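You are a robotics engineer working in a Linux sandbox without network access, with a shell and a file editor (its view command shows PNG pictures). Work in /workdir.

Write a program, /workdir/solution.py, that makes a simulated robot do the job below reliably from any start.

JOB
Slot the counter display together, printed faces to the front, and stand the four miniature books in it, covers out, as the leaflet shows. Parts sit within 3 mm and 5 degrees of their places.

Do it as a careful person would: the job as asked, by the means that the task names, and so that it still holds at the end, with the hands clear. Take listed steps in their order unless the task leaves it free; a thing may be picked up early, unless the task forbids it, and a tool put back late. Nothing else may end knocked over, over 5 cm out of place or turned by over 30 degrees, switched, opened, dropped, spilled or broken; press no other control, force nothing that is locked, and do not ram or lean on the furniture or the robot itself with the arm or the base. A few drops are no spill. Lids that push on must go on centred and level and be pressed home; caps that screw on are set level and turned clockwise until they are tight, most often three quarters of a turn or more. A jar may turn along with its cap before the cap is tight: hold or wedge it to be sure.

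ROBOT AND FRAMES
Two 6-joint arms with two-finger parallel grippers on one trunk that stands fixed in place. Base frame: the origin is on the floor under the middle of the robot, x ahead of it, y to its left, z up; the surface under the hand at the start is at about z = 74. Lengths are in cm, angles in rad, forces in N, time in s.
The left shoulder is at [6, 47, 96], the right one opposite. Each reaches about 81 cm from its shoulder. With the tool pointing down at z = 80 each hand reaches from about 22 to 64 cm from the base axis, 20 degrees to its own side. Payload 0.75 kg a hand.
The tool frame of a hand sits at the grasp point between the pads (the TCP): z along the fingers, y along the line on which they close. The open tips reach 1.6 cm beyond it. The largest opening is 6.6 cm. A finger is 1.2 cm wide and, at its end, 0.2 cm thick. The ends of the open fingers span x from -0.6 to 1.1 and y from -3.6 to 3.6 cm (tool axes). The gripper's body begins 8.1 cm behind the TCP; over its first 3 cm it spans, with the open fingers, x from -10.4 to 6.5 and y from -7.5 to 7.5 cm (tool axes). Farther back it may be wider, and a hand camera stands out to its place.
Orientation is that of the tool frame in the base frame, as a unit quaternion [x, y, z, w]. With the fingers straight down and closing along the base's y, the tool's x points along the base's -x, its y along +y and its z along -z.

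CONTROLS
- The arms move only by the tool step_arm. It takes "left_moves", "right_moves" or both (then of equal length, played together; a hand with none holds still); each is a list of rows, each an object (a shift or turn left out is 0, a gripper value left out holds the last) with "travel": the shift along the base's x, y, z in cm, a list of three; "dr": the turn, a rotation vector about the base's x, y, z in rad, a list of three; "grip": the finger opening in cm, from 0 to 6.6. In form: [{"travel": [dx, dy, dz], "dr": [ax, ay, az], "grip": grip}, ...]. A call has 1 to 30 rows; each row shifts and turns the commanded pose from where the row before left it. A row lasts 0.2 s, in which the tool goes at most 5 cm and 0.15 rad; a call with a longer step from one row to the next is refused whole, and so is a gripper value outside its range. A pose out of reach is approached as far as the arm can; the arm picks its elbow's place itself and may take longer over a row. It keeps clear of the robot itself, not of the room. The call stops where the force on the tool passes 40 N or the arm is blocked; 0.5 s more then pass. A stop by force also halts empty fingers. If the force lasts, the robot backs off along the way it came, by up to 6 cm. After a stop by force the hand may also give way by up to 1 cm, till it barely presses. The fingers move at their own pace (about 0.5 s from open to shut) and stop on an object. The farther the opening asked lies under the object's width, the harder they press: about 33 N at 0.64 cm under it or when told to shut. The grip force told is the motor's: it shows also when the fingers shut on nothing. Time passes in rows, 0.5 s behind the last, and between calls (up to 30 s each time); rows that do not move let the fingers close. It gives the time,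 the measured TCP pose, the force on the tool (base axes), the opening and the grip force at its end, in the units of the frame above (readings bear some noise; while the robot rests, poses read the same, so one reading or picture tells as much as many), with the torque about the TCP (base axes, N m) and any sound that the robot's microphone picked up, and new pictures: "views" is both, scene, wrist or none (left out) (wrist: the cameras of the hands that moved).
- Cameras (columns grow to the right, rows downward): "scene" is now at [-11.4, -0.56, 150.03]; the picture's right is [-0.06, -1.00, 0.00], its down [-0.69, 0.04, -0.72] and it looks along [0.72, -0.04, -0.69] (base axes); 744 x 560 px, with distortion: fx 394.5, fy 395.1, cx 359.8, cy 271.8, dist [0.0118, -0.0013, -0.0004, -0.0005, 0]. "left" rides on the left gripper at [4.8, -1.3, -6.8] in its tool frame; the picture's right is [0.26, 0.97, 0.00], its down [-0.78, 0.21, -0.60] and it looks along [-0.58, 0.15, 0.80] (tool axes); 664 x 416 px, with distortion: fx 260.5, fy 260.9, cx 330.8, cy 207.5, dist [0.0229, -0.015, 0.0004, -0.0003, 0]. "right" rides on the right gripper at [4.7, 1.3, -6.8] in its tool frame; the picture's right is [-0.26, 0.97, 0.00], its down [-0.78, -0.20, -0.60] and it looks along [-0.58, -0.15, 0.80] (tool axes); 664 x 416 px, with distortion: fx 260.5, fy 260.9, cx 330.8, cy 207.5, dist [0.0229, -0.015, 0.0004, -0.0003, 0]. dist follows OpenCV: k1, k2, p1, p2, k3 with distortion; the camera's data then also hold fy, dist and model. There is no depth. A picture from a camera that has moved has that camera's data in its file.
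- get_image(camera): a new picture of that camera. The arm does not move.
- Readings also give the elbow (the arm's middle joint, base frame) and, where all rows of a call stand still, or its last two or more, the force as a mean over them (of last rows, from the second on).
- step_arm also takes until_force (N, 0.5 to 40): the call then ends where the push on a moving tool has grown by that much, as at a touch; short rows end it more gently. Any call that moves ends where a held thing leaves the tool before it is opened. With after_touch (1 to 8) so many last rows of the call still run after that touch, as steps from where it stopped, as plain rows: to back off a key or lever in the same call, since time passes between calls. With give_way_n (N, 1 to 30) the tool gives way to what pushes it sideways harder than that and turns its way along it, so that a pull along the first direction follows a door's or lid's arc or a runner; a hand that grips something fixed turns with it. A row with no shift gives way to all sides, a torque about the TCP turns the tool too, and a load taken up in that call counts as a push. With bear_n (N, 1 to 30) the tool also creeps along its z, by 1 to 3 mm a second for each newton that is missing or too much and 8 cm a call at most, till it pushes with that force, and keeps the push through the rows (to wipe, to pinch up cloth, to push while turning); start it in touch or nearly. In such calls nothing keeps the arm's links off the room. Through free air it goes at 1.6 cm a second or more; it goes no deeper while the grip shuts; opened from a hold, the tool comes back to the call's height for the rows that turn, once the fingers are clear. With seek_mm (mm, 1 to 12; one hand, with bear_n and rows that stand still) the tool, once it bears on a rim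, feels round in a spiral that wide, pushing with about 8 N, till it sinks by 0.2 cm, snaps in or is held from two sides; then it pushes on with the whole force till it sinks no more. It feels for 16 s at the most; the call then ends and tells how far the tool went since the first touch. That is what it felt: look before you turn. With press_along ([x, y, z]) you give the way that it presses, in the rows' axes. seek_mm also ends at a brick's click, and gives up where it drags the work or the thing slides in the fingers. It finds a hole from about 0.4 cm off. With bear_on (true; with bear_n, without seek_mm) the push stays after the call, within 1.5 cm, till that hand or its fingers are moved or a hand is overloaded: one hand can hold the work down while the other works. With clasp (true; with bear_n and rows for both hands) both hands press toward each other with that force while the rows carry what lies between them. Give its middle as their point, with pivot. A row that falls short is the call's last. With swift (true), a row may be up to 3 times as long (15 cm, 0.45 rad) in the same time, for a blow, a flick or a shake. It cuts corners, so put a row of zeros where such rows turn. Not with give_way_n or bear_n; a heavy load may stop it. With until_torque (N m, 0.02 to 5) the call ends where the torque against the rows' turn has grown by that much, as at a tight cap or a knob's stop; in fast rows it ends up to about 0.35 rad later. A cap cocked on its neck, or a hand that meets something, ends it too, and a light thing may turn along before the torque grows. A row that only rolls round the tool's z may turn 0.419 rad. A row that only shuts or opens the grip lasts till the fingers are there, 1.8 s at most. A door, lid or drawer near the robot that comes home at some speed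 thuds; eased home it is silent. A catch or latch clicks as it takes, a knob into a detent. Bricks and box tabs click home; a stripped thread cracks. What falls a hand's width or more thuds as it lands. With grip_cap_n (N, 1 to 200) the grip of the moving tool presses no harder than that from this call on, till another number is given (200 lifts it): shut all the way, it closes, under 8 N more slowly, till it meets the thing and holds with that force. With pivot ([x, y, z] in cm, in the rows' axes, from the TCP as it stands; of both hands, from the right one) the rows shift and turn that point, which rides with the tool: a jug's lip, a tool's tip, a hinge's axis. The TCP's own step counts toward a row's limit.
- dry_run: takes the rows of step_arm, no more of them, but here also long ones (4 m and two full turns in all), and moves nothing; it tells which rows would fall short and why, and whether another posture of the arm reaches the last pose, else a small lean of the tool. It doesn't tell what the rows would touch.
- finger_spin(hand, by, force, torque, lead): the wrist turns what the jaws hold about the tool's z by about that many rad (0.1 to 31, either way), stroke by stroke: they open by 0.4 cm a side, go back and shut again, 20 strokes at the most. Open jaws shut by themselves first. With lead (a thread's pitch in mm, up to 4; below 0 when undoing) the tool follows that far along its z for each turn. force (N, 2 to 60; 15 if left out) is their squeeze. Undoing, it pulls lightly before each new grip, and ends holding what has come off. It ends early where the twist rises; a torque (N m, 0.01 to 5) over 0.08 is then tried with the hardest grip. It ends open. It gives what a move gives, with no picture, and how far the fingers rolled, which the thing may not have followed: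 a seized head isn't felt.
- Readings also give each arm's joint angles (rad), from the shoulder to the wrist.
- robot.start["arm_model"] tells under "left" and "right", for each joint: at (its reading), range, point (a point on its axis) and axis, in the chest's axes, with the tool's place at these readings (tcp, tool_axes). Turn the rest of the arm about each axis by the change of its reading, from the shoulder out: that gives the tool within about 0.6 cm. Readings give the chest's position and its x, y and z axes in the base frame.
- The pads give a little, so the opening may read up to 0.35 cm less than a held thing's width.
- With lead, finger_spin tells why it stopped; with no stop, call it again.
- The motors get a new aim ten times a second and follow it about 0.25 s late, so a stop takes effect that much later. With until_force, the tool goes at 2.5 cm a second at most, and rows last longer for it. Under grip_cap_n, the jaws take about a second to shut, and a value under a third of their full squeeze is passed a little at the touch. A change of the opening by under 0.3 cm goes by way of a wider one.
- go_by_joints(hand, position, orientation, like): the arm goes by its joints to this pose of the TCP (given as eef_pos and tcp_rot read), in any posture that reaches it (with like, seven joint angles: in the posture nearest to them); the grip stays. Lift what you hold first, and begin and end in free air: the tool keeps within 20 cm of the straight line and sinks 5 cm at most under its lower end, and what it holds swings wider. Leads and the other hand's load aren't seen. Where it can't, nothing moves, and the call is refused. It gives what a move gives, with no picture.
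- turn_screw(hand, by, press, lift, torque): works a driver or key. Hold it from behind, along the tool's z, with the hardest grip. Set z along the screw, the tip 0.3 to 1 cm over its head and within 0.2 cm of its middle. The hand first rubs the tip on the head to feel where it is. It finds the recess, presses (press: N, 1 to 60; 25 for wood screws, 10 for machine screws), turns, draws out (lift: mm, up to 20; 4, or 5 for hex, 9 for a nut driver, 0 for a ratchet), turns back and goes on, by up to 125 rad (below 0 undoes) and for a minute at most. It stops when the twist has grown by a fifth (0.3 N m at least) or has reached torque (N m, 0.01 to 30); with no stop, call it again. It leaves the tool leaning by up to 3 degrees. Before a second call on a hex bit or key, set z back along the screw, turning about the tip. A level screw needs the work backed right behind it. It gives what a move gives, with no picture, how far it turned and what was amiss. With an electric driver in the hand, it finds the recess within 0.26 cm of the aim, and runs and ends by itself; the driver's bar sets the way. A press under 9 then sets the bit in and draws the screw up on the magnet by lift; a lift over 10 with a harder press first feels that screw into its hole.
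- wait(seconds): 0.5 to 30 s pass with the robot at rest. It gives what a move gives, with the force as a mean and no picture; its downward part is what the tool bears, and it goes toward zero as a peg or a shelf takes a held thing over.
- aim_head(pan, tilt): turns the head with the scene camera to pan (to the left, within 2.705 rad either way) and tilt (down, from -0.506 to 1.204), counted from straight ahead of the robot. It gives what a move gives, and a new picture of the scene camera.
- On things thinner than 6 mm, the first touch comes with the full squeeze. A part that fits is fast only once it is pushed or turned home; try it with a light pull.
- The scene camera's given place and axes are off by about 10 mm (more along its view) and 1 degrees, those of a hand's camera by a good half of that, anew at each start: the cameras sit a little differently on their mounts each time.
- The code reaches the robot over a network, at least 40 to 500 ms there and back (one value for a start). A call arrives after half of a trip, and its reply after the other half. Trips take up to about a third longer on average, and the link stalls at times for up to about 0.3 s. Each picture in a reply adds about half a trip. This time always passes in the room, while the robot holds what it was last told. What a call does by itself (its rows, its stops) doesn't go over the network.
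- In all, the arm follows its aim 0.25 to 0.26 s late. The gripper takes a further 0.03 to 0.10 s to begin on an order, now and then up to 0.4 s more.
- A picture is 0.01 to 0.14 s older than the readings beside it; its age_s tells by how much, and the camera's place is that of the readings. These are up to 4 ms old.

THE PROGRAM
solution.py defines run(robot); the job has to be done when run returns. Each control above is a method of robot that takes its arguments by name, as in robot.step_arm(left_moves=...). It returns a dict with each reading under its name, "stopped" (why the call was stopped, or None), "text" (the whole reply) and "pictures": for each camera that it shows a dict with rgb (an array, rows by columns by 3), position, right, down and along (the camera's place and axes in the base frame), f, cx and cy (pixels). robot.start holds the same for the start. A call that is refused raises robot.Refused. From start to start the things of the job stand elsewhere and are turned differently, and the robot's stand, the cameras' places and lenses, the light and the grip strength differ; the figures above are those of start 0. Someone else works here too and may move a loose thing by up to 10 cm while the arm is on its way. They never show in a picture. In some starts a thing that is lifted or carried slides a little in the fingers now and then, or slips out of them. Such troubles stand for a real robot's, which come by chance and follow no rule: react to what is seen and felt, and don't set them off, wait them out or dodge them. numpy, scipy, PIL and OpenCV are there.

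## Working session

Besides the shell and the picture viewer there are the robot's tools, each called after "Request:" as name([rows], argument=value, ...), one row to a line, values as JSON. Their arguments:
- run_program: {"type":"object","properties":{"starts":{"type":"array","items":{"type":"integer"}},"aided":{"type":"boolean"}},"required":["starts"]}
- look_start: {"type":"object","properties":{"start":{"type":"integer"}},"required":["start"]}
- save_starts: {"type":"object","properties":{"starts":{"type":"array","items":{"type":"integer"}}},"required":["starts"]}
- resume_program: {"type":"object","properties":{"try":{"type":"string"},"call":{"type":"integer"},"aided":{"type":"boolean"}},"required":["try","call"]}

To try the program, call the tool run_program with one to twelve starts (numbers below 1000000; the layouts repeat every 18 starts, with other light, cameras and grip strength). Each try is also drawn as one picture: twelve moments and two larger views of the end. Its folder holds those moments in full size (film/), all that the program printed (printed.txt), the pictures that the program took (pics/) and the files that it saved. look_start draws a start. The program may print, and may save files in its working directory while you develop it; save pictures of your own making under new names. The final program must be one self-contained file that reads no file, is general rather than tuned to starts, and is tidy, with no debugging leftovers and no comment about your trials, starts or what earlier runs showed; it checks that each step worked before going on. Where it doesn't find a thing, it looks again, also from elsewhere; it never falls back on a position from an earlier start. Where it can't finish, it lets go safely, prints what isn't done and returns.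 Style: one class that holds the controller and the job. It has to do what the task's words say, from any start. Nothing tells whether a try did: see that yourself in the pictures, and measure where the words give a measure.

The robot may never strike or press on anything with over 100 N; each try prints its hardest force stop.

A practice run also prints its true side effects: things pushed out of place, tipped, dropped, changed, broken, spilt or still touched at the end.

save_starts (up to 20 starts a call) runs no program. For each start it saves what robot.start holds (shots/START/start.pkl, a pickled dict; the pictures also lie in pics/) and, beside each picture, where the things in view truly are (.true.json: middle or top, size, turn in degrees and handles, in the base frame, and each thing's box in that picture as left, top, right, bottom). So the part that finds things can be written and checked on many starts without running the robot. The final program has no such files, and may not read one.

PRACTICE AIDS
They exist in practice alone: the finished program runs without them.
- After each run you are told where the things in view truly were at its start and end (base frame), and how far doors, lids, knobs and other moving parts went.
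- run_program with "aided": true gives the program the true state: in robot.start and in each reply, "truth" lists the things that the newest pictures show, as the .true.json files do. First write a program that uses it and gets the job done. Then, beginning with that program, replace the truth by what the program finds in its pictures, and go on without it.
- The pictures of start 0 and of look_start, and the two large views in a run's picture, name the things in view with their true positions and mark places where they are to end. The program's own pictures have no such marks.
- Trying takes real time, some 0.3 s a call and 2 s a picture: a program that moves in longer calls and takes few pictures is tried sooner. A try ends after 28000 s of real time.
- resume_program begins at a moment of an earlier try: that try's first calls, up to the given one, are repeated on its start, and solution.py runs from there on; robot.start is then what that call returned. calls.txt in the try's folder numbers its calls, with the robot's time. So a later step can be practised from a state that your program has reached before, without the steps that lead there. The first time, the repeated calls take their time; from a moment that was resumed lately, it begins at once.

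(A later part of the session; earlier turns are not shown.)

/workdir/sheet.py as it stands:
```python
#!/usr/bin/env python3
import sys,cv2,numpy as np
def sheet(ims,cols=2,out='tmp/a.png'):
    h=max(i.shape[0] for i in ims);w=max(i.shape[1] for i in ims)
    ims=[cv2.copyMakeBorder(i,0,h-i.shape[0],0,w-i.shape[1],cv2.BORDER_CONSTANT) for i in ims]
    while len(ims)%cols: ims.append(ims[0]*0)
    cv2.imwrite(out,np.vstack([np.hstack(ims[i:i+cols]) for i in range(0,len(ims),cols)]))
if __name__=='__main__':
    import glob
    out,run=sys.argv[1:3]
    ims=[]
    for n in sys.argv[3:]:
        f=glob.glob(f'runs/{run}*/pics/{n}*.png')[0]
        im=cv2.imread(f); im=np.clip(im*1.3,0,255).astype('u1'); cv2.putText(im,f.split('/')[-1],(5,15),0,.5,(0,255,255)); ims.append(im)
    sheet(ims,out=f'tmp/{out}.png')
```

View /workdir/runs/046_start216/film.png

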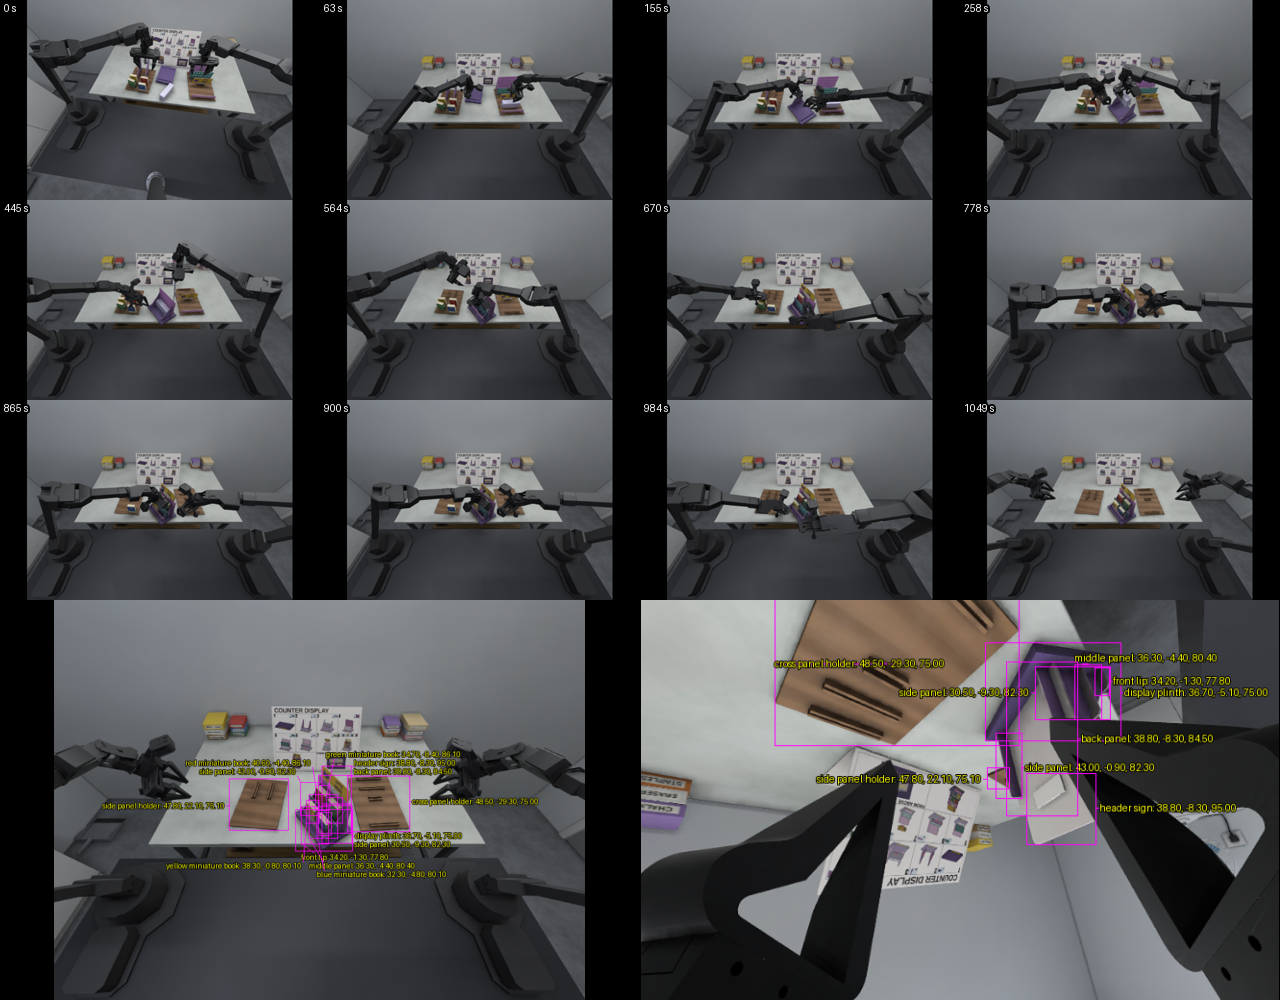

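View /workdir/runs/046_start230/film.png

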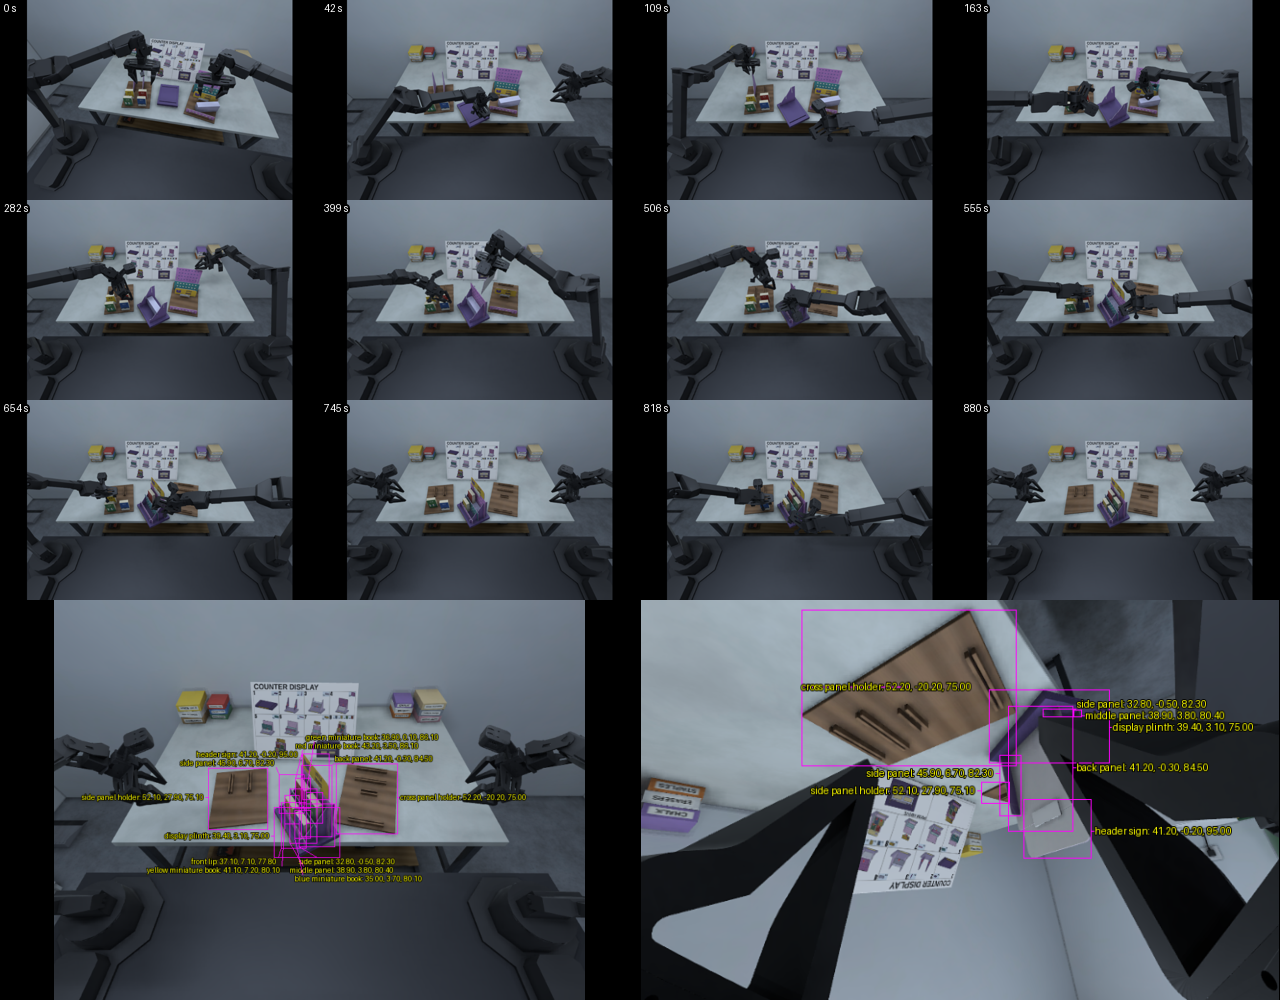

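```bash
cd /workdir && for s in 216 230; do echo == $s; ls runs/046_start$s/pics/*scene.png | xargs -n1 basename | sed 's/_scene.png//' | tr '\n' ' '; echo; grep -v -E "step_arm|get_image|dry_run" runs/046_start$s/calls.txt | tr '\n' ';' | cut -c1-1500; echo; done; f=$(ls runs/046_start216/pics/*scene.json | tail -1); cat $f | head -c 600
```

```text
== 216
000 001 009 015 018 029 039 042 053 058 061 110 113 152 155 198 201 266 269 315 318 353 356 385 388 417 420 457 460 492 495 523 526 559 562 584 587 612 615 626 632 635 
1 1.2 s aim_head;577 956.8 s wait;633 1040.7 s wait;

== 230
000 001 009 015 018 027 034 037 073 076 111 114 163 166 193 196 240 243 285 288 322 325 350 353 389 392 412 415 454 457 468 474 477 513 516 
1 1.2 s aim_head;424 731.9 s wait;517 872.4 s wait;

{"position": [-11.88, -0.01, 149.25], "right": [-0.0011, -1.0, 0.0], "down": [-0.751, 0.0008, -0.6603], "along": [0.6603, -0.0007, -0.751], "f": 293.4, "cx": 359.8, "cy": 271.8, "fy": 293.9, "dist": [0.0118, -0.0013, -0.0004, -0.0005, 0], "model": "radial", "age_s": 0.041}
```

```bash
cd /workdir && python3 - << 'EOF'
import cv2,numpy as np,glob
from sheet import sheet
ims=[]
for s,ns in (('216',['562','584','587','612']),('230',['415','454','457','468'])):
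    for n in ns:
        im=cv2.imread(f'runs/046_start{s}/pics/{n}_scene.png')[130:390,170:570]
        im=cv2.resize(np.clip(im*1.3,0,255).astype('u1'),None,fx=1.2,fy=1.2)
        cv2.putText(im,s+' '+n,(5,15),0,.5,(0,255,255)); ims.append(im)
sheet(ims,cols=4,out='tmp/a.png')
EOF
ls runs/046_start216/pics | grep png | awk -F_ '$1>=560 && $1<=600' | tr '\n' ' '; echo; ls runs/046_start230/pics | grep png | awk -F_ '$1>=410 && $1<=460' | tr '\n' ' '; grep -n "robot.wait\|\.wait(" solution.py
```

```text
561_left.png 562_scene.png 568_left.png 569_right.png 571_left.png 572_right.png 574_left.png 575_right.png 579_left.png 580_right.png 583_left.png 584_scene.png 586_left.png 587_scene.png 592_left.png 593_right.png 595_left.png 596_right.png 598_left.png 599_right.png 
411_left.png 412_scene.png 414_left.png 415_scene.png 421_left.png 422_right.png 425_left.png 426_right.png 428_left.png 429_right.png 431_left.png 432_right.png 435_left.png 436_right.png 438_left.png 439_right.png 441_left.png 442_right.png 444_left.png 445_right.png 449_left.png 450_right.png 453_left.png 454_scene.png 456_left.png 457_scene.png 2548:        self.note(self.robot.wait(seconds=1))
```

View /workdir/tmp/a.png

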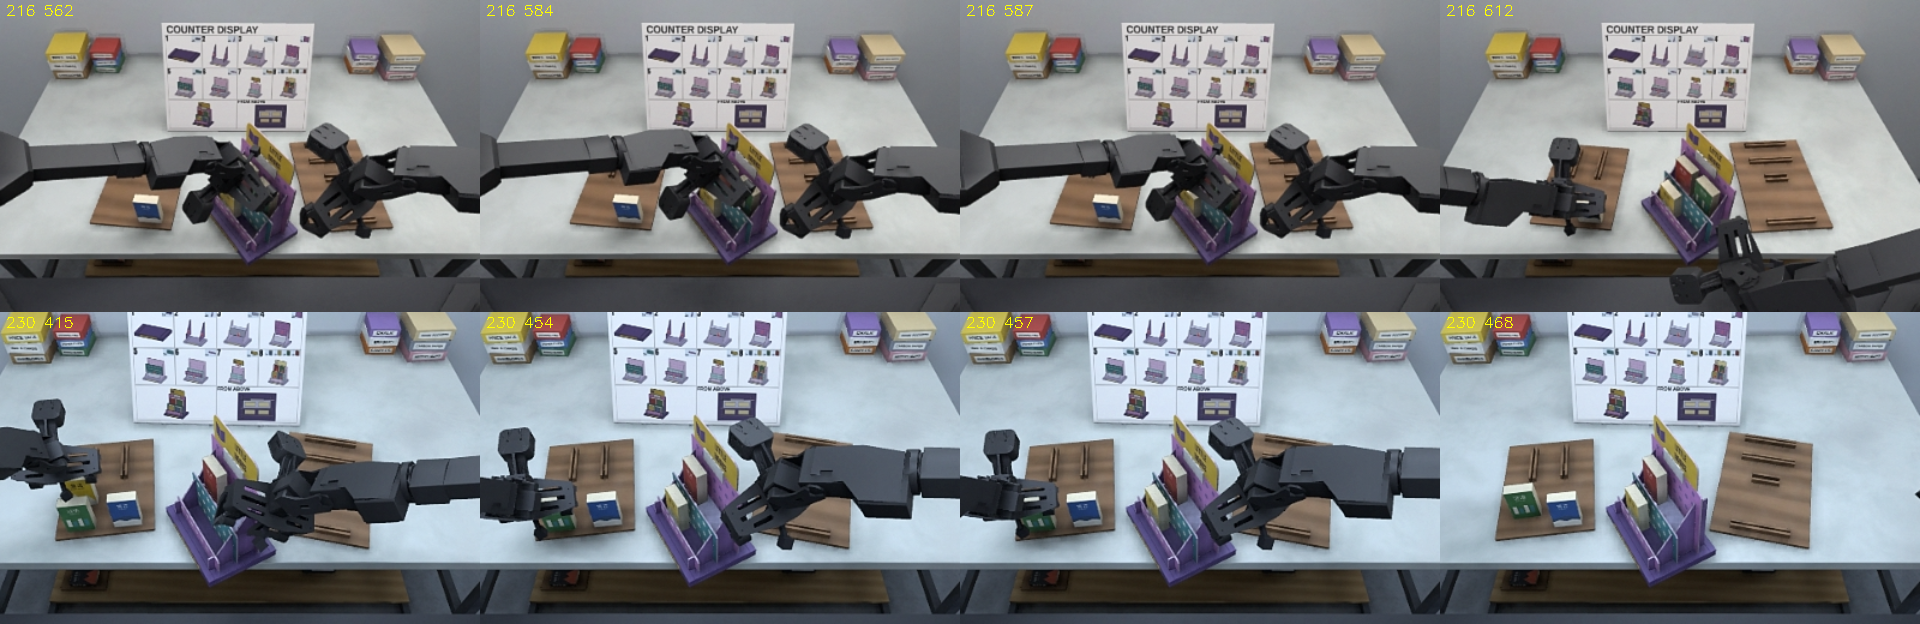

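```bash
cd /workdir && python3 - << 'EOF'
import cv2,numpy as np,glob
from sheet import sheet
ims=[]
for s,ns in (('216',['615','626','632','635']),):
    for n in ns:
        im=cv2.imread(f'runs/046_start{s}/pics/{n}_scene.png')[130:390,170:570]
        im=cv2.resize(np.clip(im*1.3,0,255).astype('u1'),None,fx=1.5,fy=1.5)
        cv2.putText(im,s+' '+n,(5,15),0,.5,(0,255,255)); ims.append(im)
sheet(ims,cols=2,out='tmp/a.png')
EOF
```

```text
(no output)
```

View /workdir/tmp/a.png

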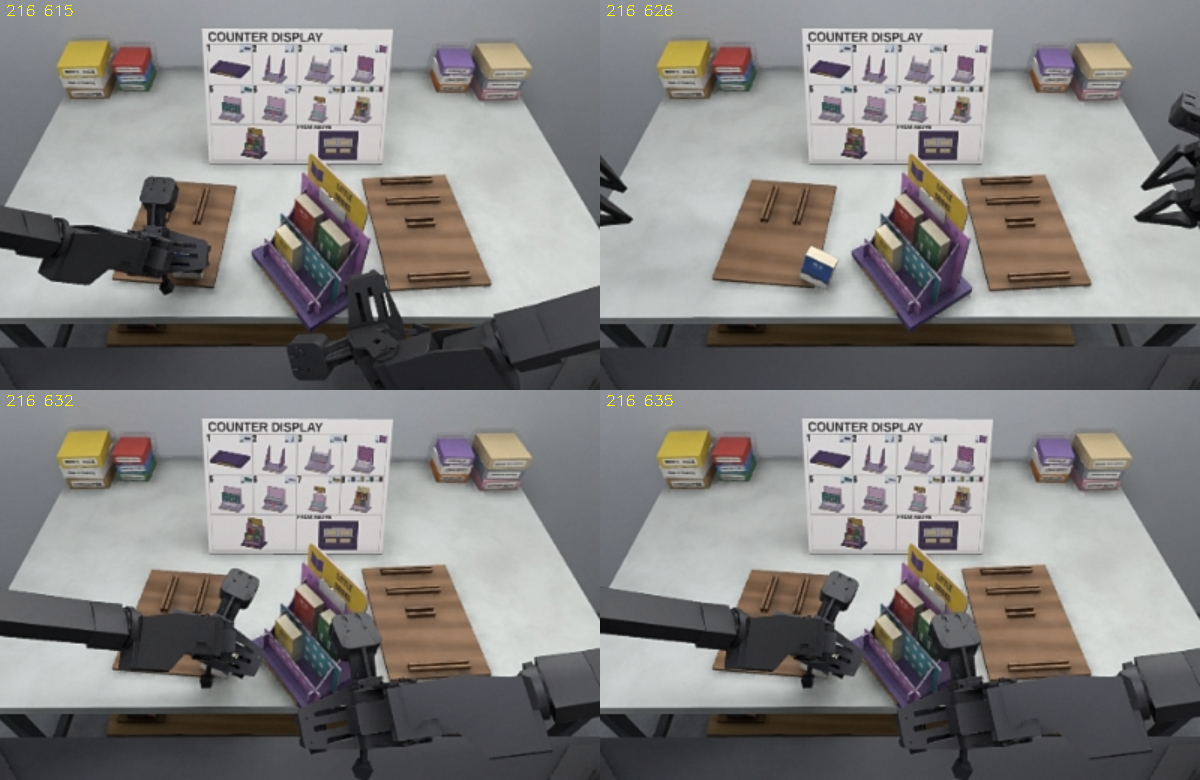

